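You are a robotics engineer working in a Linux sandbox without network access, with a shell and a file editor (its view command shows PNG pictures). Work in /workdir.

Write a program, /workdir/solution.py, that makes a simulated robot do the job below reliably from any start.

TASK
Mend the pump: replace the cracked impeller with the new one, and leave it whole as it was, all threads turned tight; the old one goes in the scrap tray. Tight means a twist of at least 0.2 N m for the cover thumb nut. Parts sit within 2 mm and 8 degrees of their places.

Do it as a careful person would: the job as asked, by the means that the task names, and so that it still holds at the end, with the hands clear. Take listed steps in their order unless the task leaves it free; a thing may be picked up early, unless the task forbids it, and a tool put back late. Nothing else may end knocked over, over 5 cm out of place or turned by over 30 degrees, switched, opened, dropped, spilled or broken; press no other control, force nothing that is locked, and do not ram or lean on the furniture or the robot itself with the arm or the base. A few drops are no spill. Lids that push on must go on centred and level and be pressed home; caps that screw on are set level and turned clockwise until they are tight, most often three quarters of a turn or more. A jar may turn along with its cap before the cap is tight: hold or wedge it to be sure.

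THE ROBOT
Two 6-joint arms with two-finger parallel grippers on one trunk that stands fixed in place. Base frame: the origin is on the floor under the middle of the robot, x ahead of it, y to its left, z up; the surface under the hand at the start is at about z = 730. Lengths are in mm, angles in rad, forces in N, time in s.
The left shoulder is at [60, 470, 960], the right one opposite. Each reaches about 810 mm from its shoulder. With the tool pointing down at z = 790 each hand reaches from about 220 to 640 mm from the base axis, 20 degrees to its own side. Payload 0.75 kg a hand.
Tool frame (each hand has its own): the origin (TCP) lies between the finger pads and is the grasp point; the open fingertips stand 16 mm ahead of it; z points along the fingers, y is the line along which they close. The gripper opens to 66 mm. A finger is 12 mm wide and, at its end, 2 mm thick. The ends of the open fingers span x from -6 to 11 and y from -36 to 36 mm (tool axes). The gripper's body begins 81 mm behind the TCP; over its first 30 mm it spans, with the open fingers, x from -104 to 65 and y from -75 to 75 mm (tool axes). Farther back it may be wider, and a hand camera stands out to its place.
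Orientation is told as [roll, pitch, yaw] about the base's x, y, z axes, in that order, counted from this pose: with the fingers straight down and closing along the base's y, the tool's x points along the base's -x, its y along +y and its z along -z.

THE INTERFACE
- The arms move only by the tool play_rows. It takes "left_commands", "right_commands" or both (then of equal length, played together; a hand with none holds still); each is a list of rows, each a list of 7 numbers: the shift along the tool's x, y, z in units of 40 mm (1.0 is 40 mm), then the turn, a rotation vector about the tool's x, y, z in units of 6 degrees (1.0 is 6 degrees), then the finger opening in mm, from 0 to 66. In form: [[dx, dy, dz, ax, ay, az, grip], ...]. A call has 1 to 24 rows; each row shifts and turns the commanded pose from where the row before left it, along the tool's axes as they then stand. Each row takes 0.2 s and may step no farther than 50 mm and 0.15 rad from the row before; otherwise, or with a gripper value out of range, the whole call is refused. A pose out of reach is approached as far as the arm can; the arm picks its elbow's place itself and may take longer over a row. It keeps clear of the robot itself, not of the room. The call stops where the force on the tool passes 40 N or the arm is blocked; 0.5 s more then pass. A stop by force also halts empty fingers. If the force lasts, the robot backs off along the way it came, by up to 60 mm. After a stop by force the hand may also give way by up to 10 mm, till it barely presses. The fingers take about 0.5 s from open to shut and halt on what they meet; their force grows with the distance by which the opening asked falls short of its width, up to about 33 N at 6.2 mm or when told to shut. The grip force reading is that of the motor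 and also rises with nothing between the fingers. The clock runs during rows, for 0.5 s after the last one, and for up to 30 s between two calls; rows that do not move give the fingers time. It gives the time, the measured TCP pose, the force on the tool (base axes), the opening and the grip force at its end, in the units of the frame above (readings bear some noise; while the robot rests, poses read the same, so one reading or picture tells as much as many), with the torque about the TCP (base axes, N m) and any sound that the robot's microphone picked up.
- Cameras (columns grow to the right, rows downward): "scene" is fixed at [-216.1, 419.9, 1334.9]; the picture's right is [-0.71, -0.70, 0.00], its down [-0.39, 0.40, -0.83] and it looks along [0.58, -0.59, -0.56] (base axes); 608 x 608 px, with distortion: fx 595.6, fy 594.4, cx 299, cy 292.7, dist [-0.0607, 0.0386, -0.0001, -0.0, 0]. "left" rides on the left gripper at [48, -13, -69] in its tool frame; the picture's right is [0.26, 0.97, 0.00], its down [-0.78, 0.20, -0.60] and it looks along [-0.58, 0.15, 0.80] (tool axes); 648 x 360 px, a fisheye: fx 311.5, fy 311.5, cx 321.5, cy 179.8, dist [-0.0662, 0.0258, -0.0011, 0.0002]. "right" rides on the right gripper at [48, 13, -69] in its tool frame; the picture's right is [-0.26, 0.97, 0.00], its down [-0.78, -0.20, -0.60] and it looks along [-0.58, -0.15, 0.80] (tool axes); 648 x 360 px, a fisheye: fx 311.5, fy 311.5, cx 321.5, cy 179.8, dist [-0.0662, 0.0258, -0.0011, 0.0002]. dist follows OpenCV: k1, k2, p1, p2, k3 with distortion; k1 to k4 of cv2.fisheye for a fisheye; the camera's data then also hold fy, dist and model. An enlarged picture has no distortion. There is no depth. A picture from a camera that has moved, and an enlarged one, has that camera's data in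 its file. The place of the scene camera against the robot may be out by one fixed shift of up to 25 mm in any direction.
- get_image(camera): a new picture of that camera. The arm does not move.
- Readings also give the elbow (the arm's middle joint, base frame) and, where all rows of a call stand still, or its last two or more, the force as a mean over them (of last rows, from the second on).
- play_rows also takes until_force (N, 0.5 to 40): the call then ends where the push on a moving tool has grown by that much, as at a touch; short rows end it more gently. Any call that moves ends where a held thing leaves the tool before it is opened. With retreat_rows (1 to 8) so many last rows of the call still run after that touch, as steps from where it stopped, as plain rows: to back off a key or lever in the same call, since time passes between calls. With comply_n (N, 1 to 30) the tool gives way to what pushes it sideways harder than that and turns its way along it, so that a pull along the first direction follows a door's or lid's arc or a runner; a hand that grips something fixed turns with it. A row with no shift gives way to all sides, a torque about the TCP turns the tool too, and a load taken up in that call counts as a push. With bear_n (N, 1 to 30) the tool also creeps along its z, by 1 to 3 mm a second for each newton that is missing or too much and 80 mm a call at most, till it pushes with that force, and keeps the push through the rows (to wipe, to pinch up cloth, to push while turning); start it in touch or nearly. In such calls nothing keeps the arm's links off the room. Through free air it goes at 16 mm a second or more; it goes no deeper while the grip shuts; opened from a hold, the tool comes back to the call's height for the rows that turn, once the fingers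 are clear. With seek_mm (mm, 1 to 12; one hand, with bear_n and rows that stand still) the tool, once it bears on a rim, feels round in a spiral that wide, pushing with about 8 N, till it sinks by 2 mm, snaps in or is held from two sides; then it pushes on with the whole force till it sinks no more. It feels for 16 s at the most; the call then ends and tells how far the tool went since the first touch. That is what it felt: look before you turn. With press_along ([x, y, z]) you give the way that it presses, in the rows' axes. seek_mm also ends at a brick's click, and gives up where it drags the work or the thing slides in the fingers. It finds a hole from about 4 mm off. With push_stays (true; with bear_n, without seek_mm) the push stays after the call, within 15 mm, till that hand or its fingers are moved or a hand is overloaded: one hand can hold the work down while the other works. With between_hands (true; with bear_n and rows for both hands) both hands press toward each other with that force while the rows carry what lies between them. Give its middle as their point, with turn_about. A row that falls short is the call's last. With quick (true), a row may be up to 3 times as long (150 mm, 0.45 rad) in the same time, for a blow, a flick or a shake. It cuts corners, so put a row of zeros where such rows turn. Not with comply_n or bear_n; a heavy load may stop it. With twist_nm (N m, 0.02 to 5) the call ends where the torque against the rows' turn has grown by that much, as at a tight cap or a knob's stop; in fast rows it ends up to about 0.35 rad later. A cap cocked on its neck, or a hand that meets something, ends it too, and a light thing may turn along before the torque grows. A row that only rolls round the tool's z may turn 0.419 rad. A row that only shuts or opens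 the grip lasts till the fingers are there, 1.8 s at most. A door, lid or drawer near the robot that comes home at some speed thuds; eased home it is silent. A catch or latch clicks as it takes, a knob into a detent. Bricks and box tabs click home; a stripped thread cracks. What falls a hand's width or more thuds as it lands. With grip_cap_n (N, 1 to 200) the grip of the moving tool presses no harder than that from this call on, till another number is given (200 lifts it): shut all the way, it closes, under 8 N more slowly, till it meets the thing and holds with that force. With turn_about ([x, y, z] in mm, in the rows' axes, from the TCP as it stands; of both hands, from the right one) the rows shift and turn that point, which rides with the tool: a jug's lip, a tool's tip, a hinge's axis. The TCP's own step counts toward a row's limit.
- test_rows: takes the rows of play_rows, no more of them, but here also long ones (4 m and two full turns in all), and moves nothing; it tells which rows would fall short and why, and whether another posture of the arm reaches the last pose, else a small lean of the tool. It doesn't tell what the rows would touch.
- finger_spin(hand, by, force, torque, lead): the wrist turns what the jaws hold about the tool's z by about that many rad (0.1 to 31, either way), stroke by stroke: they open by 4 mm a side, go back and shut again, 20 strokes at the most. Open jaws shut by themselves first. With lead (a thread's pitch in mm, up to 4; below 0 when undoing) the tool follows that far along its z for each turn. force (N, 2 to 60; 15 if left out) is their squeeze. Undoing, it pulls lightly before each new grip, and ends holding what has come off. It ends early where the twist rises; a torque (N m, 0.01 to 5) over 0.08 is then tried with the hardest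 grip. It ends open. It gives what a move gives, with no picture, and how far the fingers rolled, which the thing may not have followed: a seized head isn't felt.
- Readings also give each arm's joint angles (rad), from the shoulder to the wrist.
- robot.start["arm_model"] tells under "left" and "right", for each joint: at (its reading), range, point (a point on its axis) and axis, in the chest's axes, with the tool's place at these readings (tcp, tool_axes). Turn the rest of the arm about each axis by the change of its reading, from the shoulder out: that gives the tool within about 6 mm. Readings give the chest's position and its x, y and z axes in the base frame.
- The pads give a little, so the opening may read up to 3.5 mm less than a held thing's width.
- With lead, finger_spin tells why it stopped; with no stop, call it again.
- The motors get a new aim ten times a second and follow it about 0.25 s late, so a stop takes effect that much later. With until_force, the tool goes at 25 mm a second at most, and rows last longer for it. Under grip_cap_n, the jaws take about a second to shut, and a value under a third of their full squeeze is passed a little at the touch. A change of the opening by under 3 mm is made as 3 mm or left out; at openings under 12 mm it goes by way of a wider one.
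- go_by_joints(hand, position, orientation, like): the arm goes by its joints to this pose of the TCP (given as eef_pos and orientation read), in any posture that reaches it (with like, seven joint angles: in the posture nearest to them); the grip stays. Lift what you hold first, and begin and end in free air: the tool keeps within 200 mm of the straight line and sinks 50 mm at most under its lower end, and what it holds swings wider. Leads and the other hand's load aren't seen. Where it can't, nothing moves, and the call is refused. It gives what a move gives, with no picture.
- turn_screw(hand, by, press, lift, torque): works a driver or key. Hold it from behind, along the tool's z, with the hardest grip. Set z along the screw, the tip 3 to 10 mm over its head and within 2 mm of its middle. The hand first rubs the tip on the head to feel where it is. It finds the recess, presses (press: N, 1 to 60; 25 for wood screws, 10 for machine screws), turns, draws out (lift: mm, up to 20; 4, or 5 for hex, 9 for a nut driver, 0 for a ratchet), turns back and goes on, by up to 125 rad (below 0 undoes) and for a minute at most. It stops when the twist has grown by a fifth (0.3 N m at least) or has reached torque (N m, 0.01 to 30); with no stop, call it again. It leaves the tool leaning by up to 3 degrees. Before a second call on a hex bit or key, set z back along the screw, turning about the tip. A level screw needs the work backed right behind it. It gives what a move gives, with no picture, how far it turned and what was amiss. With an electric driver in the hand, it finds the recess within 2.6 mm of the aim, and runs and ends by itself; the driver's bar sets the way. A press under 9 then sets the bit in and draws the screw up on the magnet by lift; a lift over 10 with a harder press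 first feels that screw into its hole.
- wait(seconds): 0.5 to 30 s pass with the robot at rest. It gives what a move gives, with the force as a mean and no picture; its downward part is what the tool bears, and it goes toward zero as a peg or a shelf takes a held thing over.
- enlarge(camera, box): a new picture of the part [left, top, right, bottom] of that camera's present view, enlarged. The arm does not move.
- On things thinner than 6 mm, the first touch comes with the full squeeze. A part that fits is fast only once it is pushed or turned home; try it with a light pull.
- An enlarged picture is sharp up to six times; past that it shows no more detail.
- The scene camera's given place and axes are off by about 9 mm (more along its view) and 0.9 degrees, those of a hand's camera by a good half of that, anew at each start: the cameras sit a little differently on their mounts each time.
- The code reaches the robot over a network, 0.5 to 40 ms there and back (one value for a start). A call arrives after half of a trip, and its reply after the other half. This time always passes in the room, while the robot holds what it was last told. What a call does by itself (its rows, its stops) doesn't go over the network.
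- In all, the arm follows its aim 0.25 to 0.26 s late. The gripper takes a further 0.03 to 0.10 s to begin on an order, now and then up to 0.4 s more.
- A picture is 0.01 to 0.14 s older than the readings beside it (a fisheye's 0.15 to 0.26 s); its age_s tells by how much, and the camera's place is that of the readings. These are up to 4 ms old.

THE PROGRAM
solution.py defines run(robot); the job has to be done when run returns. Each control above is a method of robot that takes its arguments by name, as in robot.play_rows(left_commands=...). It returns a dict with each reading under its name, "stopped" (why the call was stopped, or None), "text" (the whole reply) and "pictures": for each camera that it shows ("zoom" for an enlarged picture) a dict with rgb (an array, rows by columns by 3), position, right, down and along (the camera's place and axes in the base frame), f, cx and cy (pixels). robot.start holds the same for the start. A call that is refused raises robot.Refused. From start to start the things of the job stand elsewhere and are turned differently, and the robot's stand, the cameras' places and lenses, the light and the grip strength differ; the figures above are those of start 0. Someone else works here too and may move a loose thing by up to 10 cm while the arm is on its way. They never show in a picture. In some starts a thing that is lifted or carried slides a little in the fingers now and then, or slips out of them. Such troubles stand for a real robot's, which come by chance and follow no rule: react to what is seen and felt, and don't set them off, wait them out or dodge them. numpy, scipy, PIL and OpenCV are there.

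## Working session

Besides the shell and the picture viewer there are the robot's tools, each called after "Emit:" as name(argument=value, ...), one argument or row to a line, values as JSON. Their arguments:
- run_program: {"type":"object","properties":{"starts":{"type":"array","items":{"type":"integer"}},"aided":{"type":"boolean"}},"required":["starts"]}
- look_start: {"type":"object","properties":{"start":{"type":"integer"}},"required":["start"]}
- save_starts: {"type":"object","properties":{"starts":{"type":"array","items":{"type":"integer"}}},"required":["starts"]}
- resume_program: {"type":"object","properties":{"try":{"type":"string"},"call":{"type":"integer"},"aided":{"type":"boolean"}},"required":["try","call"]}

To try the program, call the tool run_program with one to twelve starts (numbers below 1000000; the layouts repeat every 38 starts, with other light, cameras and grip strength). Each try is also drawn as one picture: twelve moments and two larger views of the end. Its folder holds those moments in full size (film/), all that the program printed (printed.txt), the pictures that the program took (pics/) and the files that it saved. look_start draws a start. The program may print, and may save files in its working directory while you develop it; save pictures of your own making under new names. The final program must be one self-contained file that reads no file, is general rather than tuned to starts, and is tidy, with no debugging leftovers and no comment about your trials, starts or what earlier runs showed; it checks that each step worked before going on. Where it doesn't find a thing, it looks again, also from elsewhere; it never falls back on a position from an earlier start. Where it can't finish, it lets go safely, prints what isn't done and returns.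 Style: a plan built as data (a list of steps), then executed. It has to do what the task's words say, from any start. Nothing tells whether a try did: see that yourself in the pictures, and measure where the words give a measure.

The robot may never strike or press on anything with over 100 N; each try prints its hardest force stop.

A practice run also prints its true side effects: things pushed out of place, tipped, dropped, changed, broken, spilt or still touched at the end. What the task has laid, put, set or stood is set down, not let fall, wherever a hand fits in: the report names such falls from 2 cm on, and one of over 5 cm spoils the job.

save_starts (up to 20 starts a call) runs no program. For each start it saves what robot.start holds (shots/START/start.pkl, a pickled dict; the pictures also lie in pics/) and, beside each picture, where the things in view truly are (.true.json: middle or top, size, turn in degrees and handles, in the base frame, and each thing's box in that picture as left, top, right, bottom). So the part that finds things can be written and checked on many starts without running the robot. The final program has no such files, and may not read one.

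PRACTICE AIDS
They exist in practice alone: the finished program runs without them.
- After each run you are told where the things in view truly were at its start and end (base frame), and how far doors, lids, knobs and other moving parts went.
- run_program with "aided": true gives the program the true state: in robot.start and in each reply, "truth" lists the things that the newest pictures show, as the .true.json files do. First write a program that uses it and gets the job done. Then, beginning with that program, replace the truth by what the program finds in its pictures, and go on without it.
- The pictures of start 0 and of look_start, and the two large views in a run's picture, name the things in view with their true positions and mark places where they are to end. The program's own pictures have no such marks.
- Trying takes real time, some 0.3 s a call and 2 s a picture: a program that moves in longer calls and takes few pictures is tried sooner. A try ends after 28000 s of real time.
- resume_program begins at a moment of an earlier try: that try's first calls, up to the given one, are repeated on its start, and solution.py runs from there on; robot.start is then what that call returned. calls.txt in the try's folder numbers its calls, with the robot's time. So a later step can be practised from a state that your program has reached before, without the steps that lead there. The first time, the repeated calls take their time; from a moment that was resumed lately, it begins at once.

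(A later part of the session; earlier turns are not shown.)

```bash
cd /workdir; cat src/g_job.py src/h_plan.py
```

```text
# ---------------------------------------------------------------- the work

FREE_BENCH = (-160, -280), (80, 220)   # corners of the room round the pump, in its frame
SPARE_OPENING = 16.0
STEEPEST = 0.7              # the lean at which the hand's body still clears the bench
LONGEST_SLIDE = 15.0        # of a thing that is still in the fingers
GRASP_WITHIN = spread((0.8, 0.8, 1.2), 1)
SEAT_WITHIN = spread((0.45, 0.45, 1.5), (0.7, 0.7, 0.5))
THREAD = 6 * 2 * np.pi      # the turn from tight to free; a turn is 1 mm
SNUG, TIGHT = 0.22, 0.32    # N m at the wrist


class Job(Scene):
    """Choosing how to handle the things, and handling them."""

    # ---- choosing

    def strain(self, arm, tools, thing, limit=np.inf):
        """How awkward it is to handle a thing in each of these tool poses; infinite where it can't be done."""
        high = tools.copy()
        high[:, 2, 3] = np.maximum(tools[:, 2, 3], TRAVEL_Z + thing.attitudes[0].waist + 11)
        stretch = np.maximum(arm.stretch(tools), arm.stretch(high))
        costs = (np.maximum(stretch - 545, 0) / 15) ** 2 + 0.2 * arm.wrist(tools)[1] ** 2 + 84 * (1 + tools[:, 2, 2])
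        able = (costs < limit) & (tilt_of(tools) > np.pi - STEEPEST) & (np.abs(tools[:, 2, 1]) < 0.25)
        able[able] = arm.reaches(tools[able]) & arm.reaches(high[able])
        costs[~able] = np.inf
        if able.any():
            room = self.room(hand_points(thing.width + SPARE_OPENING), tools[able], thing)
            costs[able] += np.where(room < 0, np.inf, np.maximum(25 - room, 0) ** 2 / 40 + np.maximum(4 - room, 0) * 99)
        return costs

    def room(self, points, poses, thing):
        """How far the points, carried to each of the poses, are from everything but the thing."""
        points = carry_each(poses, points)
        bodies = [(other.pose, other.bulk) for other in self.standing() if other is not thing]
        return np.min([gap(points, pose, bulk) for pose, bulk in [PLATFORM, (self.pump.pose, LEAFLET), *bodies]], 0)

    def choose(self, thing, targets, costs):
        """The best arm, hold and target for a thing, or None."""
        holder, least, best = self.holder(thing), np.inf, None
        grasps = [(0.0, holder, holder.hold)] if holder else []
        for arm in [] if holder else self.arms:
            holds = thing.holds(thing.attitude)
            strains = self.strain(arm, thing.pose @ np.linalg.inv(holds), thing)
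            grasps += [(cost, arm, hold) for cost, hold in zip(strains, holds)]
        for cost, arm, hold in sorted(grasps, key=lambda grasp: grasp[0]):
            if cost + np.min(costs) >= least:
                break
            with np.errstate(invalid="ignore"):
                totals = cost + costs + self.strain(arm, targets @ inv(hold), thing, least - cost - costs)
            if totals.min() < least:
                least, best = totals.min(), (arm, hold, targets[totals.argmin()])
        say('choose', thing, least, best and (best[0].name, pose_text(best[2]), 'leans', np.pi - tilt_of(np.array([thing.pose, best[2]]) @ inv(best[1]))))  #D
        return best

    def bare_places(self, thing, shared):
        """Poses on the free bench near the pump, with their costs. shared: both hands are to reach them."""
        step, margin = (45, 30) if thing.fallen else (15, 10)
        places = [(x, y, 0) for x in range(-140, 90, step) for y in range(-240, 220, step)]
        poses = np.array([upright(place, yaw) for place in places for yaw in YAWS[::2]])
        points = carry(thing.lying(thing.attitude), thing.points)
        poses = poses[inside(carry_each(poses, points), FREE_BENCH).all(1)]
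        costs, poses = np.linalg.norm(poses[:, :3, 3], axis=1) / 80, self.pump.pose @ poses
        room = self.room(points, poses, thing)
        costs += np.maximum(30 - room, 0) ** 2 / 60
        for arm in self.arms:
            costs += arm.loose * np.linalg.norm(poses[:, :2, 3] - arm.pose[:2, 3], axis=1) / 10
        for arm in self.arms if shared else ():
            costs += (np.maximum(np.linalg.norm(poses[:, :2, 3] - arm.shoulder[:2], axis=1) - 540, 0) / 10) ** 2
        poses, costs = poses[room > margin], costs[room > margin]
        return self.stages(thing, poses, costs) if thing.fallen else (poses, costs)

    def stages(self, thing, places, costs):
        """Poses on these places that leave a fallen thing nearer upright, or else easier to take by its top."""
        now, poses, totals = thing.attitudes.index(thing.attitude), [], []
        spins = YAWS[::2] if thing.attitude.tilt == np.pi else [0.0]
        for attitude in thing.attitudes[now - 1:now + 1]:
            onward = np.min([self.strain(arm, places @ thing.lying(attitude) @ inv(hold), thing) for arm in self.arms
                             for hold in thing.holds(attitude)[-2:]], 0) if attitude.tilt else 0.0
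            for extra in (0.0, 0.13, 0.26, 0.39):
                poses += [places @ thing.lying(attitude, extra) @ upright((0, 0, 0), spin) for spin in spins]
                totals += [costs + np.minimum(onward, 99) + 100 * (attitude.tilt + extra)] * len(spins)
        return np.vstack(poses), np.concatenate(totals)

    def turning(self, nut):
        """The arm that turns a nut, how far it falls short of doing so upright, and half a stroke."""
        arm = self.nearest(nut.pose[:3, 3], free=True)
        stretch = arm.stretch(raised(self.seat_of(nut) @ inv(nut.hold(0, 0, nut.attitudes[0], ON_AXIS)), 30))
        return (arm, 0.0, FULL_ROLL) if stretch < FULL_STRETCH else (arm, stretch - FULL_STRETCH + 8, 0.7)

    def nut_grasp(self, nut, roll):
        """The tool's pose on a nut that is on its stud: the higher the nut, the deeper it lies in the fingers."""
        arm, short, _ = self.turning(nut)
        seat = self.seat_of(nut)[:3, 3]
        lean = np.arcsin(short / (WRIST + ON_AXIS[2]) / np.cos(roll)) if short else 0.0
        hold = nut.hold(arm.azimuth(seat) + roll, lean, nut.attitudes[0], ON_AXIS)
        return frame((seat + nut.pose[:3, 3]) / 2 + UP) @ inv(hold)

    # ---- taking and putting

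    def approach(self, arm, thing, hold):
        """Bring the open fingers round a thing, looking on the way."""
        for height in (60 - 40 * (np.pi - tilt_of(thing.pose @ inv(hold))), 22):
            expected = thing.pose
            arm.grip = thing.width + SPARE_OPENING
            self.travel(arm, arm.eased(raised(thing.pose @ inv(hold), height)))
            self.resight(arm, thing)
            if np.linalg.norm(six_of(inv(expected) @ thing.pose) / spread(15, 20)) > 1:
                raise Moved
        arm.step(thing.pose @ inv(hold), stride=8)
        arm.settle(thing.pose @ inv(hold), GRASP_WITHIN)

    def grip(self, arm, thing):
        thing.handled = True
        arm.squeeze(0, grip_cap_n=thing.grip_force)
        if thing.grip_force < 10:
            arm.note(self.robot.wait(seconds=1.5))
        say('grip', thing, brief(arm))  #D
        if not (-9 if thing.soft else -4) < arm.opening - thing.width < 2.5:
            self.lose(thing, "isn't between the fingers")
        thing.misses = ()

    def take(self, arm, thing):
        """Lift a gripped thing clear, and see how it is held."""
        hold = inv(arm.pose) @ thing.pose
        arm.held, arm.hold = thing, frame((0, -carry(hold, UP * thing.attitude.waist)[1], 0)) @ hold
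        clear, thing.seated = thing.seat.entry + 8 if on_pump(thing.pose) else 12, False
        arm.step(raised(arm.pose, clear), stride=4, free=False)
        self.rise(arm)
        self.look(arm)

    def pick(self, thing, targets, costs=0.0):
        """Get a thing into a hand that can bring it to one of the targets; tell the arm and that target."""
        for _ in range(8):
            choice = self.choose(thing, targets, costs)
            if choice is None:
                return None
            arm, hold, target = choice
            if arm.held:
                return arm, target
            with suppress(Moved):
                self.approach(arm, thing, hold)
                self.grip(arm, thing)
                self.take(arm, thing)
        raise Trouble(f"the {thing} can't be picked up")

    def fetch(self, thing, targets, firmly=False):
        """As pick, but a thing that its hand can't bring there, or holds too loosely, is set down and taken anew."""
        self.find(thing)
        for _ in range(4):
            choice = self.pick(thing, targets)
            if choice and not (firmly and choice[0].loose):
                return choice
            self.lay_aside(thing, shared=not choice)
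        raise Trouble(f"no hand can bring the {thing} there")

    def release(self, arm):
        """Open the fingers and draw them up."""
        thing = arm.held
        thing.pose = arm.pose @ arm.hold
        arm.held = None
        arm.squeeze(thing.width + SPARE_OPENING, grip_cap_n=200)
        arm.step(arm.eased(raised(arm.pose, 35)), stride=10)

    def set_down(self, arm, target, into=None):
        """Lower the held thing till it stands, let go and see that it stands there."""
        thing = arm.held
        self.travel(arm, raised(target, 25) @ inv(arm.hold))
        picture = self.look(arm)
        if into and self.has_left(arm, picture, into):
            raise Moved
        arm.step(raised(target, 5) @ inv(arm.hold), stride=8)
        arm.step(raised(target, -3) @ inv(arm.hold), stride=3, free=False)
        say('down', thing, self.height_over(arm, target), brief(arm))  #D
        if self.height_over(arm, target) > LONGEST_SLIDE:
            raise Trouble(f"something is in the way of the {thing}")
        self.release(arm)
        thing.pose = thing.settled(BENCH + (TRAY_FLOOR if into else 0))
        self.resight(arm, thing)

    def lay_aside(self, thing, shared=False):
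        """Stand a thing on the free bench. One that has fallen over is turned upright, stage by stage."""
        self.find(thing)
        for _ in range(8):
            fallen = thing.fallen
            choice = self.pick(thing, *self.bare_places(thing, shared))
            if choice:
                self.set_down(*choice)
                if not thing.fallen:
                    return
            elif thing.fallen == fallen and not self.holder(thing):
                self.lose(thing, "lies where no hand can take it")
        raise Trouble(f"the {thing} can't be laid aside")

    def scrap(self, thing):
        """Set a thing down in the tray."""
        tray, places = self.tray, np.array([upright((0, 0, TRAY_FLOOR), yaw) for yaw in YAWS])
        for _ in range(5):
            self.find(tray)
            self.find(thing)
            middle = carry(inv(tray.pose) @ thing.pose, UP * 15)
            if not self.holder(thing) and np.all(np.abs(middle) < (45, 35, 35)):
                return
            arm, _ = self.fetch(thing, tray.pose @ places)
            self.view(arm, tray.pose[:3, 3], 220)
            self.resight(arm, tray)
            with suppress(Moved):
                self.set_down(*self.fetch(thing, tray.pose @ places), into=tray)
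        raise Trouble(f"the {thing} isn't in the tray")

    # ---- fitting

    def height_over(self, arm, target):
        return (arm.pose @ arm.hold)[2, 3] - target[2, 3]

    def enter(self, arm, target):
        """Line the held part up just over its guide and sink it; tell whether the guide has taken it."""
        entry = arm.held.seat.entry
        arm.step(raised(target, entry + 5) @ inv(arm.hold), stride=5)
        arm.settle(raised(target, entry) @ inv(arm.hold), SEAT_WITHIN, arm.hold[:3, 3], short=4)
        for depth in (4.5, 6.5):
            arm.sink(self.height_over(arm, target) - entry + depth)
            say('  sink', six_of(inv(target) @ arm.pose @ arm.hold) / spread(1, 1), truth_of(arm.held), brief(arm))  #D
            if self.height_over(arm, target) < entry - 2:
                return True
        return False

    def lower(self, arm, target):
        """Feel down the guide in short steps; tell whether the held part gets to the end of it."""
        stalls, rest = 0, arm.held.seat.rest
        while stalls < 2 and self.height_over(arm, target) > rest + 0.5:
            before = self.height_over(arm, target)
            arm.step(raised(target, max(before - 6, rest - 3) - 2 * stalls) @ inv(arm.hold), stride=3, free=False)
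            stalls = stalls + 1 if before - self.height_over(arm, target) < 1.5 else 0
            say('  lower', six_of(inv(target) @ arm.pose @ arm.hold) / spread(1, 1), truth_of(arm.held), brief(arm))  #D
        return self.height_over(arm, target) < rest + 2.5

    def insert(self, arm, target):
        """Bring the held part onto its guide and down it, trying a little to each side if it catches."""
        part = arm.held
        seat = part.seat
        if part is self.cover:
            above = raised(target, seat.entry + 20) @ inv(arm.hold)
            self.travel(arm, arm.eased(min((above @ frame((0, y, 0)) for y in (-60, 60)), key=arm.stretch)))
            self.look(arm)
        self.travel(arm, raised(target, seat.entry + 14) @ inv(arm.hold))
        for x, y in ((0, 0), (0, 0), (0, 0), (1, 0), (-1, 0), (0, 1), (0, -1), (1, 1), (-1, -1), (1, -1), (-1, 1)):
            self.look(arm)
            aim = frame((x, y, 0)) @ target
            if self.enter(arm, aim) and self.lower(arm, aim):
                return
            arm.step(raised(arm.pose, seat.entry + 12 - self.height_over(arm, target)), stride=4, free=False)
        raise Trouble(f"the {part} doesn't go on")

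    def fit(self, part):
        """Put a part on its shaft or studs."""
        self.find(part)
        if part.seated:
            return
        targets = np.array([self.seat_of(part, yaw) for yaw in np.arange(0, 6.28, part.seat.period)])
        arm, target = self.fetch(part, targets, firmly=True)
        self.insert(arm, target)
        self.release(arm)
        self.seat(part, raised(target, part.seat.rest))
        self.check_seated(arm, part)

    def check_seated(self, arm, part):
        """See that a part is in its seat, from other sides too if need be, and tell how high it stands there."""
        for swing in (None, 1.0, -1.0):
            picture = self.inspect(carry(part.pose, UP * 20), 120, swing, arm)[1] if swing else self.look(arm)
            others = self.backdrop(arm, part)
            fit = arm.sight(picture, part.solids, part.pose, others, spread((1, 1, 2), (1, 1, 3)))
            report(self, arm, picture, fit, f'seated {part} {six_of(inv(part.pose) @ fit.place) / spread(1, 1)}', fit.good)  #D
            if fit.good and self.in_seat(part, fit.place) and colours_agree(picture, part.solids, fit.pose, others):
                return fit.place[2, 3] - self.seat_of(part)[2, 3]
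        self.lose(part, "doesn't show in its seat")

    # ---- the nuts

    def twirl(self, nut, angle):
        """Turn the hand that is at a nut about the stud."""
        arm, short, _ = self.turning(nut)
        if short:
            arm.swing(angle, ON_AXIS)
        else:
            arm.spin(angle)

    def regrip(self, arm, nut, start, roll):
        """Let go of a nut, turn the hand back from one roll to another and grip again."""
        arm.squeeze(nut.width + SPARE_OPENING)
        self.twirl(nut, start - roll)
        arm.settle(self.nut_grasp(nut, start), spread((1.3, 1.3, 1.7), 1.5))
        self.grip(arm, nut)

    def reach_nut(self, arm, nut, roll):
        self.approach(arm, nut, inv(self.nut_grasp(nut, roll)) @ nut.pose)
        self.grip(arm, nut)

    def comes_off(self, arm, nut):
        """Pull lightly at a nut, and tell whether it follows."""
        gripped = arm.pose
        for _ in range(2):
            arm.step(raised(arm.pose, 13), stride=3, free=False)
            rise = arm.pose[2, 3] - gripped[2, 3]
            say('pull', rise, truth_of(nut), brief(arm))  #D
            if rise > 5.5:
                nut.pose = raised(nut.pose, rise)
                return True
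        arm.step(gripped, stride=3, free=False)
        return False

    def unscrew(self, nut):
        """Turn a nut back till a light pull lifts it off."""
        arm, _, half = self.turning(nut)
        self.reach_nut(arm, nut, -half)
        for _ in range(int(THREAD / half)):
            self.twirl(nut, 2 * half)
            if arm.twist > -SNUG:
                self.wind(nut, nut.undone + 2 * half)
            say('stroke', nut.undone / 6.283, arm.twist, truth_of(nut), brief(arm))  #D
            if nut.undone > THREAD + 2.5 and arm.opening > nut.width - 2.7 and self.comes_off(arm, nut):
                return self.take(arm, nut)
            self.regrip(arm, nut, -half, half)
        raise Trouble(f"the {nut} doesn't come off")

    def take_off(self, nut):
        self.find(nut)
        if nut.seated:
            self.unscrew(nut)
        self.lay_aside(nut)

    @staticmethod
    def feels_tight(twists):
        """Whether the twists of the last pulls show a tight nut; the fingers slip on its knurl soon after."""
        snug = np.array(twists) > SNUG
        return (snug[-4:].sum() >= 2 and max(twists[-4:-1]) > TIGHT) or snug[-12:].sum() >= 7

    def screw_on(self, nut):
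        """Turn a nut down, the last of the way in short pulls, till it feels tight and is seen to be down."""
        self.fit(nut)
        arm, _, half = self.turning(nut)
        self.reach_nut(arm, nut, half)
        roll, twists = half, [0.0]
        while not self.feels_tight(twists) and nut.undone > -np.pi:
            if roll < 0.15 - half:
                self.regrip(arm, nut, half, roll)
                roll = half
            angle = min(roll + half, max(nut.undone - 3.5, 0.15 if twists[-1] > SNUG else 0.35))
            self.twirl(nut, -angle)
            roll -= angle
            twists.append(arm.twist)
            self.wind(nut, nut.undone - angle)
            say('screw', nut.undone / 6.283, arm.twist, truth_of(nut), brief(arm))  #D
        arm.squeeze(nut.width + SPARE_OPENING)
        arm.step(arm.eased(raised(arm.pose, 35)), stride=10)
        self.wind(nut, 0.0)
        height = self.check_seated(arm, nut)
        if height > 0.9 or not self.feels_tight(twists):
            self.wind(nut, height * 2 * np.pi)
            raise Trouble(f"the {nut} isn't tight yet")

    # ---- ending

    def clear_hands(self):
        for arm in self.arms:
            self.rest(arm)

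    def give_up(self):
        """Set down whatever is still held, and move the hands clear."""
        self.recover()
        for arm in self.arms:
            if arm.held:
                self.lay_aside(arm.held)
        self.clear_hands()

    def recover(self):
        """After a trouble: see what is still held, let go of the rest, and lift the hands."""
        for arm in self.arms:
            arm.note(self.robot.wait(seconds=1.5))
            if arm.held and arm.empty:
                arm.held.lost, arm.held.pose, arm.held = True, arm.pose @ arm.hold, None
            if not arm.held and arm.grip < 10:
                arm.squeeze(arm.opening + 12, grip_cap_n=200)
            self.rise(arm)
# ---------------------------------------------------------------- the plan

TRIES = 10
REPEATS = 3                 # how often a step may meet the very same trouble


def make_plan(job):
    """The steps: what each is to bring about, the method that does it, and its arguments."""
    plan = [("find the pump, the new impeller and the scrap tray", job.survey)]
    plan += [(f"unscrew the {nut} and lay it aside", job.take_off, nut) for nut in job.nuts]
    plan += [("lay the cover aside", job.lay_aside, job.cover),
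             ("put the cracked impeller in the scrap tray", job.scrap, job.old),
             ("fit the new impeller", job.fit, job.new),
             ("fit the cover", job.fit, job.cover)]
    plan += [(f"screw the {nut} on tight", job.screw_on, nut) for nut in job.nuts]
    return plan + [("move the hands clear", job.clear_hands)]


def attempt(job, aim, method, *arguments):
    """Do a step, again and again if it meets trouble; tell whether it was done."""
    troubles = []
    while len(troubles) < TRIES and all(troubles.count(trouble) <= REPEATS for trouble in troubles):
        try:
            if troubles:
                job.recover()
            method(*arguments)
            return True
        except (Trouble, job.robot.Refused, np.linalg.LinAlgError) as trouble:
            troubles.append(str(trouble))
            print(f"Trying to {aim}: {trouble}.")
            say('TROUBLE', aim, trouble)  #D
    return False


def run(robot):
    robot = dev_robot(robot)  #D
    job = Job(robot)
    plan = make_plan(job)
    plan = dev_plan(job, plan)  #D
    while plan and attempt(job, *plan[0]):
        dev_done(job, plan)  #D
        plan.pop(0)
    if plan:
        attempt(job, "let go safely", job.give_up)
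        print("Not done: " + "; ".join(step[0] for step in plan) + ".")
    else:
        print("The pump is mended.")
```

```bash
cd /workdir; cat build.py devtools.py rs.sh mkstate.py t50.py ed.py; ls runs
```

```text
"""build.py final | dev [resume_folder call] [steps=N] [x=file]"""
import sys,glob,re
src='\n\n'.join(open(f).read().strip('\n')+'\n' for f in sorted(glob.glob('/workdir/src/[a-y]_*.py')))
a=sys.argv[1:]
if a[0]=='final':
    src=''.join(l for l in src.splitlines(True) if not l.rstrip().endswith('#D'))
else:
    opt=dict(x.split('=') for x in a if '=' in x); a=[x for x in a if '=' not in x]
    src+=open('/workdir/devtools.py').read()+f"\nRESUME={(a[1],int(a[2])) if len(a)>1 else None}\nSTEPS={opt.get('steps')}\n"
    if 'x' in opt: src+=open(opt['x']).read()
compile(src,'solution.py','exec'); open('/workdir/solution.py','w').write(src); print(len(src.splitlines()),'lines')
import pickle, time, os, glob, json
np.set_printoptions(precision=2,suppress=True,linewidth=200)
_out=None; _spy=None
def say(*a):
    global _out
    if _out is None: _out=open('dev.txt','w')
    print(f'[{_spy.n} {_spy.t:.0f}s]' if _spy else '',*[round(x,2) if isinstance(x,float) else x for x in a],file=_out,flush=True)
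def _raw(f):
    d=json.load(open(f[:-4]+'.json')); d['rgb']=cv2.imread(f)[...,::-1].copy(); return d
class Spy:
    def __init__(s,robot,resume=None):
        global _spy
        _spy=s; s._r=robot; s.Refused=robot.Refused; s.n=0; s.t=0; s.old=[]; s.f=open('log.pkl','wb'); s.known={}; s.truth=None
        s.start=robot.start
        if resume:
            e=pickle.load(open(f'/workdir/runs/{resume[0]}/log.pkl','rb')); s.start=dict(e['r'])
            s.start['pictures']={k:dict(v,rgb=cv2.imdecode(v['rgb'],1)) for k,v in e['pics'].items()}
        s._add('start',{},s.start)
        if resume: s.n=resume[1]
    def _add(s,name,kw,r):
        rr={k:v for k,v in r.items() if k!='pictures'}; s.t=r.get('time_s',s.t); s.truth=r.get('truth') or s.truth
        pics={k:dict(v,rgb=cv2.imencode('.png',v['rgb'])[1]) for k,v in (r.get('pictures') or {}).items()}
        pickle.dump(dict(n=s.n,name=name,kw=kw,r=rr,pics=pics,state=state_of(_job) if pics and _job else None),s.f); s.f.flush()
    def __getattr__(s,name):
        def f(**kw):
            s.n+=1
            r=getattr(s._r,name)(**kw); s._add(name,kw,r); return r
        return f
_job=None
def state_of(job):
    return dict(arms=[{k:(v.name if k=='held' and v else v) for k,v in vars(a).items() if k not in('robot','reply')} for a in job.arms],
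                things=[{k:v for k,v in vars(t).items() if k in('seated','lost','pose','undone','handled','misses')} for t in job.things])
def load_state(job,st):
    for t,d in zip(job.things,st['things']): vars(t).update(d)
    for a,d in zip(job.arms,st['arms']):
        vars(a).update(d); a.held=next((t for t in job.things if t.name==d['held']),None)
def dev_robot(robot): return Spy(robot,RESUME)
def dev_plan(job,plan):
    global _job
    _job=job
    if RESUME:
        st=pickle.load(open(f'/workdir/runs/{RESUME[0]}/state{RESUME[1]}.pkl','rb')); load_state(job,st)
        plan=plan[len(plan)-st['left']:]
    if STEPS: 
        global _cut
        _cut=max(len(plan)-STEPS,0); plan=plan[:STEPS]
    if 'experiment' in globals(): plan=[('experiment',experiment,job)]
    return plan
_cut=0
def dev_done(job,plan):
    st=state_of(job); st['left']=len(plan)-1+_cut; pickle.dump(st,open(f'state{_spy.n}.pkl','wb')); say('DONE',plan[0][0],'cpu',time.process_time())
_names={'left thumb nut':'cover thumb nut','right thumb nut':'cover thumb nut','cover':'pump cover'}
def truth_of(thing):
    c=[t for t in _spy.truth or [] if t['name']==_names.get(thing.name,thing.name)]
    if not c: return ''
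    arm=_job.holder(thing); P=arm.pose@arm.hold if arm else thing.pose
    t=min(c,key=lambda t:np.linalg.norm(np.array(t['centre'])-P[:3,3]))
    return f"T({t['centre'][0]:.0f},{t['centre'][1]:.0f},{t['centre'][2]:.0f} y{wrap(t['yaw']+90,360):.0f} t{t['tilt']})"
def pose_text(P): return f"({P[0,3]:.1f},{P[1,3]:.1f},{P[2,3]:.1f} y{np.degrees(yaw_of(P)):.1f} t{np.degrees(tilt_of(P)):.1f})"
def report(job,arm,picture,fit,name,ok):
    cam=arm.true_pose(arm.joints,fit.errors)@arm.mount; d=six_of(inv(arm.pose)@arm.true_pose(arm.joints,fit.errors))/spread(1,1)
    th=next((t for t in job.things[1:] if t.name in name),None)
    say(arm.name[0],name,'OK' if ok else 'no',f'{fit.support:.2f}/{fit.seen:.0f}','arm',d.round(1),pose_text(cam@fit.pose) if name!='pump' else '',truth_of(th) if th else '')
    _draw(picture,fit)
def report_hold(job,arm,picture,fit):
    H=arm.mount@fit.pose; w=carry(H,UP*arm.held.attitude.waist)
    say(arm.name[0],'hold',arm.held,f'{fit.support:.2f}/{fit.seen:.0f}','waist',w.round(1),'change',(turn_of(H@inv(arm.hold))*57.3).round(1),pose_text(arm.pose@H),truth_of(arm.held),'open',arm.opening)
    _draw(picture,fit)
def _draw(p,fit):
    p.fits=getattr(p,'fits',[])+[fit]; draw(p,p.fits,'')
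def draw(p,fits,name,sc=2):
    if _spy.old: return
    im=cv2.resize(np.clip(p.rgb[...,::-1]*170,0,255).astype(np.uint8),None,fx=sc,fy=sc,interpolation=cv2.INTER_CUBIC)
    for f in fits:
        if not hasattr(f,'misses'): continue
        px=p.project(carry(f.pose,f.edges.points))
        for q,m,c in zip(px,f.misses,f.clear):
            cv2.circle(im,tuple(np.round(((q+.5)*sc-.5)*16).astype(int)),16,(0,255,0) if c>.25 and abs(m)<1.2 else (255,0,255),-1,cv2.LINE_AA,4)
    cv2.putText(im,f'{_spy.n} {name}',(10,30),0,1,(0,255,255),2)
    cv2.imwrite(f'fit{_spy.n:04d}.jpg',im)
def brief(a):
    r,h=a.reply,a.name
    return f"F={r[h+'_ft_force']} M={r[h+'_moment']} open={r[h+'_opening']} ff={r[h+'_finger_force']} lag={(a.lag*1000).round()}"
#!/bin/bash
# summary of runs
for d in "$@"; do echo "== $d, last: $(grep DONE $d/dev.txt | tail -1 | cut -c1-70)"; grep -E "TROUBLE" $d/dev.txt | cut -c1-150 | head -8; grep ' hold ' $d/dev.txt | awk '{s=$0; sub(/.*waist \[/,"",s); sub(/\].*/,"",s); split(s,a," "); if (a[3]>13.2||a[3]<7) print}' | cut -c1-170 | head -8; echo "sinks: $(grep -c '  sink' $d/dev.txt)"; grep -E "seated" $d/dev.txt | sed -E 's/ arm .*//' | cut -c1-120; done
from dv import *
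run,n,left=sys.argv[1],int(sys.argv[2]),int(sys.argv[3])
L={e['n']:e for e in loadlog('runs/'+run)}; st=L[n]['state']; st['left']=left
pickle.dump(st,open(f'runs/{run}/state{n}.pkl','wb'))
from dv import *
run,a,b=sys.argv[1],int(sys.argv[2]),int(sys.argv[3]); h=sys.argv[4]
L,job=joblog('runs/'+run)
n0=max(n for n in L if n<=a and L[n]['state']); at(job,L,n0); arm=job.arms[h=='right']
# errors after that picture: take them from the next state
n1=min(n for n in L if n>n0 and L[n]['state']); st=L[n1]['state']['arms'][h=='right']; arm.errors=st['errors'].copy()
nut=job.nuts[int(sys.argv[5])]; S=job.seat_of(nut)
for n in range(n0+1,b+1):
    e=L[n]; r=e['r']
    if h+'_eef_pos' not in r: continue
    arm.note(r)
    if n<a: continue
    P=inv(S)@arm.pose; tip=carry(P,(0.4,0,16))
    rows=e['kw'].get(h+'_commands',[])
    print(n,len(rows),'tip',tip.round(1),'zaxis',np.degrees(P[:2,2]).round(1),'roll',round(arm.joints[5],2),'F',r[h+'_ft_force'],'M',r[h+'_moment'],'open',r[h+'_opening'],(r.get('stopped') or '')[:20])
def sub(path, old, new):
    path='/workdir/src/'+path; s=open(path).read(); assert s.count(old)==1, (s.count(old),old)
    open(path,'w').write(s.replace(old,new))
def between(path, a, b, new):
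    path='/workdir/src/'+path; s=open(path).read(); assert s.count(a)==1,(s.count(a),a); i=s.index(a); j=s.index(b,i) if b else len(s)
    open(path,'w').write(s[:i]+new+s[j:])
002_start1
004_start2
005_start2
006_start2
007_start0
007_start11
007_start2
008_start13
008_start19
009_start11
009_start2
010_start2
011_start2
012_start0
013_start0
014_start0
015_start0
016_start0
017_start0
018_start0
019_start0
020_start0
021_start0
021_start1
021_start14
021_start22
021_start23
021_start25
021_start3
021_start31
021_start34
021_start36
021_start7
021_start8
022_start0
022_start1
022_start7
023_start0
024_start0
025_start1
025_start7
025_start8
026_start17
026_start4
026_start6
026_start8
027_start50
027_start52
027_start55
027_start58
027_start63
027_start67
028_start5
028_start9
029_start55
029_start58
030_start52
031_start40
031_start45
031_start46
031_start58
031_start60
031_start93
032_start40
033_start40
034_start40
035_start40
036_start16
036_start30
036_start35
037_start24
037_start27
037_start30
037_start37
038_start30
039_start10
039_start15
039_start18
039_start21
039_start26
039_start28
039_start32
039_start33
```

```bash
cd /workdir; grep -E "  sink|  lower|settled|TROUBLE|DONE" runs/039_start26/dev.txt | sed -n '/cover aside/,$p' | cut -c1-230 | head -120
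```

```text
[175 301s] DONE lay the cover aside cpu 16.26
[189 317s]    settled 6 [-0.67  0.29 -1.39] [-0.56 -0.27 -0.15]
[208 340s] DONE put the cracked impeller in the scrap tray cpu 17.97
[218 353s]    settled 0 [-0.24 -0.56 -0.82] [-0.08  0.09 -0.14]
[232 372s]    settled 3 [-0.05  0.43  0.65] [ 0.11 -0.1   0.25]
[233 374s]   sink [ 0.61  1.   25.14 -0.05  0.05 -0.37]  F=[-8.4, -12.3, -0.6] M=[0.0, -0.1, 0.0] open=15.4 ff=3.0 lag=[ 2.  4.  7.  2. -7. -2.]
[234 375s]   lower [ 1.26  1.71 23.47  0.1  -0.38  0.26]  F=[6.3, 10.8, 1.4] M=[-0.23, 0.14, 0.01] open=15.4 ff=2.7 lag=[  1. -29.  29.   2. -19.  -3.]
[235 377s]   lower [ 2.23  2.37 22.8   0.44 -0.59  0.49]  F=[3.5, 6.1, 0.1] M=[0.09, -0.1, 0.01] open=15.4 ff=2.5 lag=[ -2. -26.  24.  -0. -10.   2.]
[236 378s]   lower [ 1.42  1.5  18.1   0.37 -0.47  0.16]  F=[1.1, 2.1, 2.1] M=[0.02, 0.0, 0.0] open=16.5 ff=6.6 lag=[-3. 11. 13.  0. -4.  4.]
[237 380s]   lower [ 0.16 -0.64 11.15 -0.16 -0.03  0.01]  F=[-7.7, -10.9, 0.4] M=[0.2, -0.19, -0.01] open=17.3 ff=5.5 lag=[-2.  5. 12. -0. -9.  2.]
[238 382s]   lower [ 0.17 -0.9   4.65 -0.36  0.09 -0.1 ]  F=[-0.8, 0.9, 2.3] M=[-0.18, 0.15, 0.03] open=17.1 ff=4.3 lag=[ -2.   1.  21.   0. -18.  -0.]
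[239 383s]   lower [ 0.66 -0.76 -1.83 -0.16 -0.03 -0.1 ]  F=[2.2, 4.7, 2.8] M=[-0.21, 0.21, -0.04] open=17.1 ff=4.6 lag=[ -1.   4.  15.  -0. -11.   1.]
[243 387s] DONE fit the new impeller cpu 19.55
[254 403s]    settled 1 [0.21 0.47 0.68] [ 0.04  0.4  -0.03]
[269 420s]    settled 1 [-0.04 -0.14 -0.38] [-0.16  0.02  0.15]
[270 422s]   sink [-0.87  1.22 10.14  0.36  0.1  -0.13]  F=[-4.1, 4.8, 0.4] M=[-0.22, -0.17, 0.01] open=28.7 ff=32.7 lag=[ 3.  9. -4. -6.  6.  5.]
[271 423s]   lower [-0.15  0.89  3.13  0.25 -0.02 -0.1 ]  F=[1.7, -2.1, 1.0] M=[0.14, 0.14, 0.05] open=28.7 ff=32.9 lag=[ 4.  6.  2. -7. -4.  4.]
[272 425s]   lower [ 0.04  0.66  0.21  0.13 -0.23 -0.14]  F=[-2.2, 1.7, 5.7] M=[0.31, 0.0, 0.08] open=28.7 ff=33.3 lag=[ 3. 14.  2. -5. -8.  3.]
[276 428s] DONE fit the cover cpu 20.97
[288 442s]    settled 4 [ 0.29 -0.49  0.55] [-0.22 -0.16 -0.01]
[304 462s]    settled 6 [-1.26  0.35  0.41] [-0.23 -0.13 -0.02]
[305 464s]   sink [-1.09  2.95 12.58  0.38  0.04  0.04]  F=[-5.1, 6.6, 7.0] M=[-0.12, -0.13, 0.02] open=24.5 ff=32.8 lag=[ 6. 25. -8. -5.  9.  3.]
[306 466s]   sink [-0.95  2.33 12.5   0.13  0.08  0.03]  F=[-1.5, 2.4, 12.3] M=[0.17, 0.26, 0.03] open=24.5 ff=33.4 lag=[ 5. 27. -7. -3.  4.  1.]
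[311 470s]    settled 1 [ 0.4   0.02 -0.06] [-0.01 -0.22 -0.03]
[312 472s]   sink [-0.17  1.22 12.48  0.4  -0.31  0.03]  F=[-0.4, 1.5, 11.4] M=[0.1, 0.01, -0.02] open=24.5 ff=33.1 lag=[ 5. 25. -0. -9.  4.  7.]
[313 474s]   sink [-0.17  1.22 12.48  0.4  -0.31  0.03]  F=[-2.9, 2.9, 10.8] M=[-0.03, 0.1, 0.03] open=24.5 ff=32.9 lag=[ 5. 28. -0. -9.  4.  7.]
[323 485s]    settled 6 [-0.54  1.07 -2.66] [0.03 0.06 0.01]
[324 487s]   sink [-1.49  3.1  12.87  0.76  0.13 -0.01]  F=[-7.8, 8.4, 7.9] M=[-0.05, -0.02, 0.05] open=24.5 ff=33.2 lag=[ 6. 25. -9. -8.  4.  6.]
[325 489s]   sink [-1.54  3.23 12.77  0.74  0.18  0.11]  F=[-1.8, 2.4, 11.3] M=[0.18, 0.28, 0.03] open=24.5 ff=32.8 lag=[ 6. 28. -8. -7.  4.  3.]
[329 493s]    settled 0 [-0.3  -0.21 -0.21] [-0.31 -0.04  0.25]
[330 495s]   sink [-0.48  0.44 12.96  0.04 -0.12 -0.37]  F=[-0.8, 0.7, 11.5] M=[0.15, 0.13, -0.02] open=24.5 ff=32.9 lag=[ 6. 26.  1. -9.  2. 11.]
[331 496s]   sink [-0.6   0.5  12.84  0.11  0.02 -0.25]  F=[0.3, -1.2, 13.5] M=[0.12, 0.28, 0.02] open=24.5 ff=33.0 lag=[ 5. 30. -1. -7.  5.  7.]
[339 505s]    settled 4 [ 0.28 -0.02  0.28] [-0.12 -0.06 -0.21]
[340 507s]   sink [-0.1  -0.8   8.08 -0.47  0.    0.16]  F=[0.4, -2.8, 3.7] M=[0.16, 0.08, 0.0] open=24.5 ff=32.3 lag=[ 5. 14. -2. -8.  9.  4.]
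[341 508s]   lower [-0.25 -0.22  6.98 -0.34 -0.02  0.1 ]  F=[-1.1, 0.5, 13.2] M=[0.38, 0.13, 0.02] open=24.3 ff=33.0 lag=[  5.  14.   8.  -6. -14.   0.]
[342 509s]   lower [-0.33 -0.13  6.87 -0.21 -0.04  0.1 ]  F=[-1.6, 1.6, 17.2] M=[0.41, 0.12, 0.02] open=24.3 ff=32.9 lag=[  6.  18.   7.  -7. -16.   1.]
[355 526s]    settled 2 [ 0.76 -0.1   1.04] [-0.33 -0.49  0.  ]
[359 535s]    settled 0 [0.04 0.53 1.4 ] [-0.17 -0.42 -0.05]
[363 544s]    settled 0 [0.09 0.37 1.24] [-0.08 -0.64 -0.16]
[367 552s]    settled 0 [0.16 0.09 0.77] [-0.08 -0.95 -0.45]
[371 562s]    settled 0 [-0.78  0.84  0.43] [ 0.18 -0.84 -0.97]
[376 572s]    settled 1 [-0.65  0.53  0.02] [-0.18 -0.43 -0.62]
[380 581s]    settled 0 [-0.66  0.58 -0.81] [-0.38 -0.39 -0.27]
[399 597s] DONE screw the left thumb nut on tight cpu 23.38
[408 612s]    settled 0 [ 0.5  -0.18 -0.61] [ 0.18 -0.11  0.13]
[423 629s]    settled 4 [-0.4   0.12 -0.56] [ 0.2  -0.17  0.1 ]
[424 631s]   sink [-1.85 -0.8  11.88  0.06  0.39  0.22]  F=[1.3, -0.5, 7.4] M=[-0.23, 0.12, -0.02] open=24.5 ff=32.9 lag=[ 4. 13.  8.  1. -5.  3.]
[425 633s]   sink [-0.67 -0.33 11.04  0.16 -0.01  0.29]  F=[-2.4, -4.9, 6.4] M=[-0.07, 0.03, 0.02] open=24.5 ff=32.7 lag=[  4.  14.   9.  -0. -12.   5.]
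[432 640s]    settled 3 [0.24 0.36 0.04] [ 0.06 -0.06  0.14]
[433 642s]   sink [ 0.47 -0.12 11.44 -0.01 -0.12  0.38]  F=[-3.5, -5.2, 1.7] M=[0.01, -0.11, -0.01] open=24.5 ff=33.0 lag=[ 3. 11.  9. -0. -6.  8.]
[434 644s]   sink [ 0.64  0.29  9.03  0.02 -0.3   0.28]  F=[-2.3, -2.6, 2.8] M=[-0.17, 0.05, 0.01] open=24.5 ff=32.8 lag=[ 4. 11.  9. -1. -5.  7.]
[444 654s]    settled 6 [-0.63 -0.87 -2.26] [-0.11  0.15  0.12]
[445 657s]   sink [-1.93 -0.31 12.25 -0.21  0.46  0.  ]  F=[-5.7, -6.5, 4.5] M=[-0.08, -0.02, 0.04] open=24.5 ff=33.2 lag=[ 3. 14.  3. -2. -3.  8.]
[446 658s]   sink [-2.77 -0.29 12.06 -0.15  0.57 -0.01]  F=[0.0, 0.7, 7.7] M=[-0.18, 0.21, 0.04] open=24.5 ff=32.9 lag=[ 3. 14.  7. -0. -3.  8.]
[451 664s]    settled 1 [ 0.15 -0.09 -1.13] [ 0.12 -0.09  0.13]
[452 665s]   sink [ 0.97  0.2   9.71 -0.14  0.01  0.  ]  F=[1.7, 3.1, 3.7] M=[-0.26, 0.12, 0.01] open=24.3 ff=32.8 lag=[ 2. 17.  0. -2.  3.  9.]
[453 667s]   sink [ 1.79  0.03 10.28 -0.16 -0.4   0.02]  F=[-4.9, -3.1, 1.7] M=[-0.13, 0.07, 0.01] open=24.3 ff=33.0 lag=[ 3. 10.  7. -6. -8. 10.]
[460 674s]    settled 3 [0.18 0.39 1.06] [ 0.07  0.13 -0.19]
[461 676s]   sink [ 0.38  0.64  9.53  0.27  0.1  -0.33]  F=[-4.8, -10.1, 1.9] M=[0.18, -0.13, -0.02] open=24.3 ff=32.7 lag=[ 5. 10.  6. 10. -0.  0.]
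[462 678s]   sink [ 0.43  0.59  9.02  0.06 -0.09 -0.19]  F=[-3.8, -6.6, 0.8] M=[0.18, -0.24, 0.01] open=24.3 ff=32.6 lag=[ 7. 10.  8.  5. -2.  6.]
[468 684s]    settled 2 [ 0.39 -0.41  0.79] [-0.2   0.04 -0.09]
[469 686s]   sink [ 0.09 -0.22 12.7  -0.21  0.2  -0.07]  F=[-6.6, -10.1, 3.4] M=[0.19, -0.22, -0.06] open=24.3 ff=33.3 lag=[ 3. 16.  6.  2. -4.  8.]
[470 688s]   sink [ 1.01  0.92  6.66 -0.03 -0.42  0.06]  F=[-6.0, -6.9, -0.5] M=[-0.07, -0.24, -0.03] open=24.3 ff=33.0 lag=[ 5.  7.  9.  0. -7. 13.]
[471 689s]   lower [ 0.68  0.85  6.57 -0.02 -0.22  0.05]  F=[-9.0, -11.1, 6.6] M=[-0.11, 0.1, -0.02] open=24.3 ff=33.1 lag=[  7.  10.  11.  -3. -23.   9.]
[472 690s]   lower [ 0.68  0.84  6.57 -0.03 -0.22 -0.07]  F=[-3.3, -3.9, 11.8] M=[-0.32, 0.3, -0.03] open=24.3 ff=33.5 lag=[  7.  13.  14.  -3. -28.   7.]
[487 709s]    settled 4 [-0.22  0.34  0.79] [ 0.15 -0.32 -0.11]
[492 720s]    settled 1 [-0.03  1.28  0.35] [ 0.28 -0.29 -0.45]
[497 730s]    settled 1 [-0.95  1.27 -0.1 ] [ 0.31 -0.2  -0.91]
[502 740s]    settled 1 [-0.58  0.44  1.63] [ 0.07  0.05 -0.91]
[507 750s]    settled 1 [-0.9  -0.81  0.06] [-0.12  0.13 -1.08]
[512 761s]    settled 1 [ 0.05 -0.46 -0.25] [ 0.15 -0.1  -0.56]
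[516 770s]    settled 0 [-0.89  0.14 -0.61] [ 0.15  0.1  -0.23]
[535 785s] DONE screw the right thumb nut on tight cpu 26.46
[536 788s] DONE move the hands clear cpu 26.47
```

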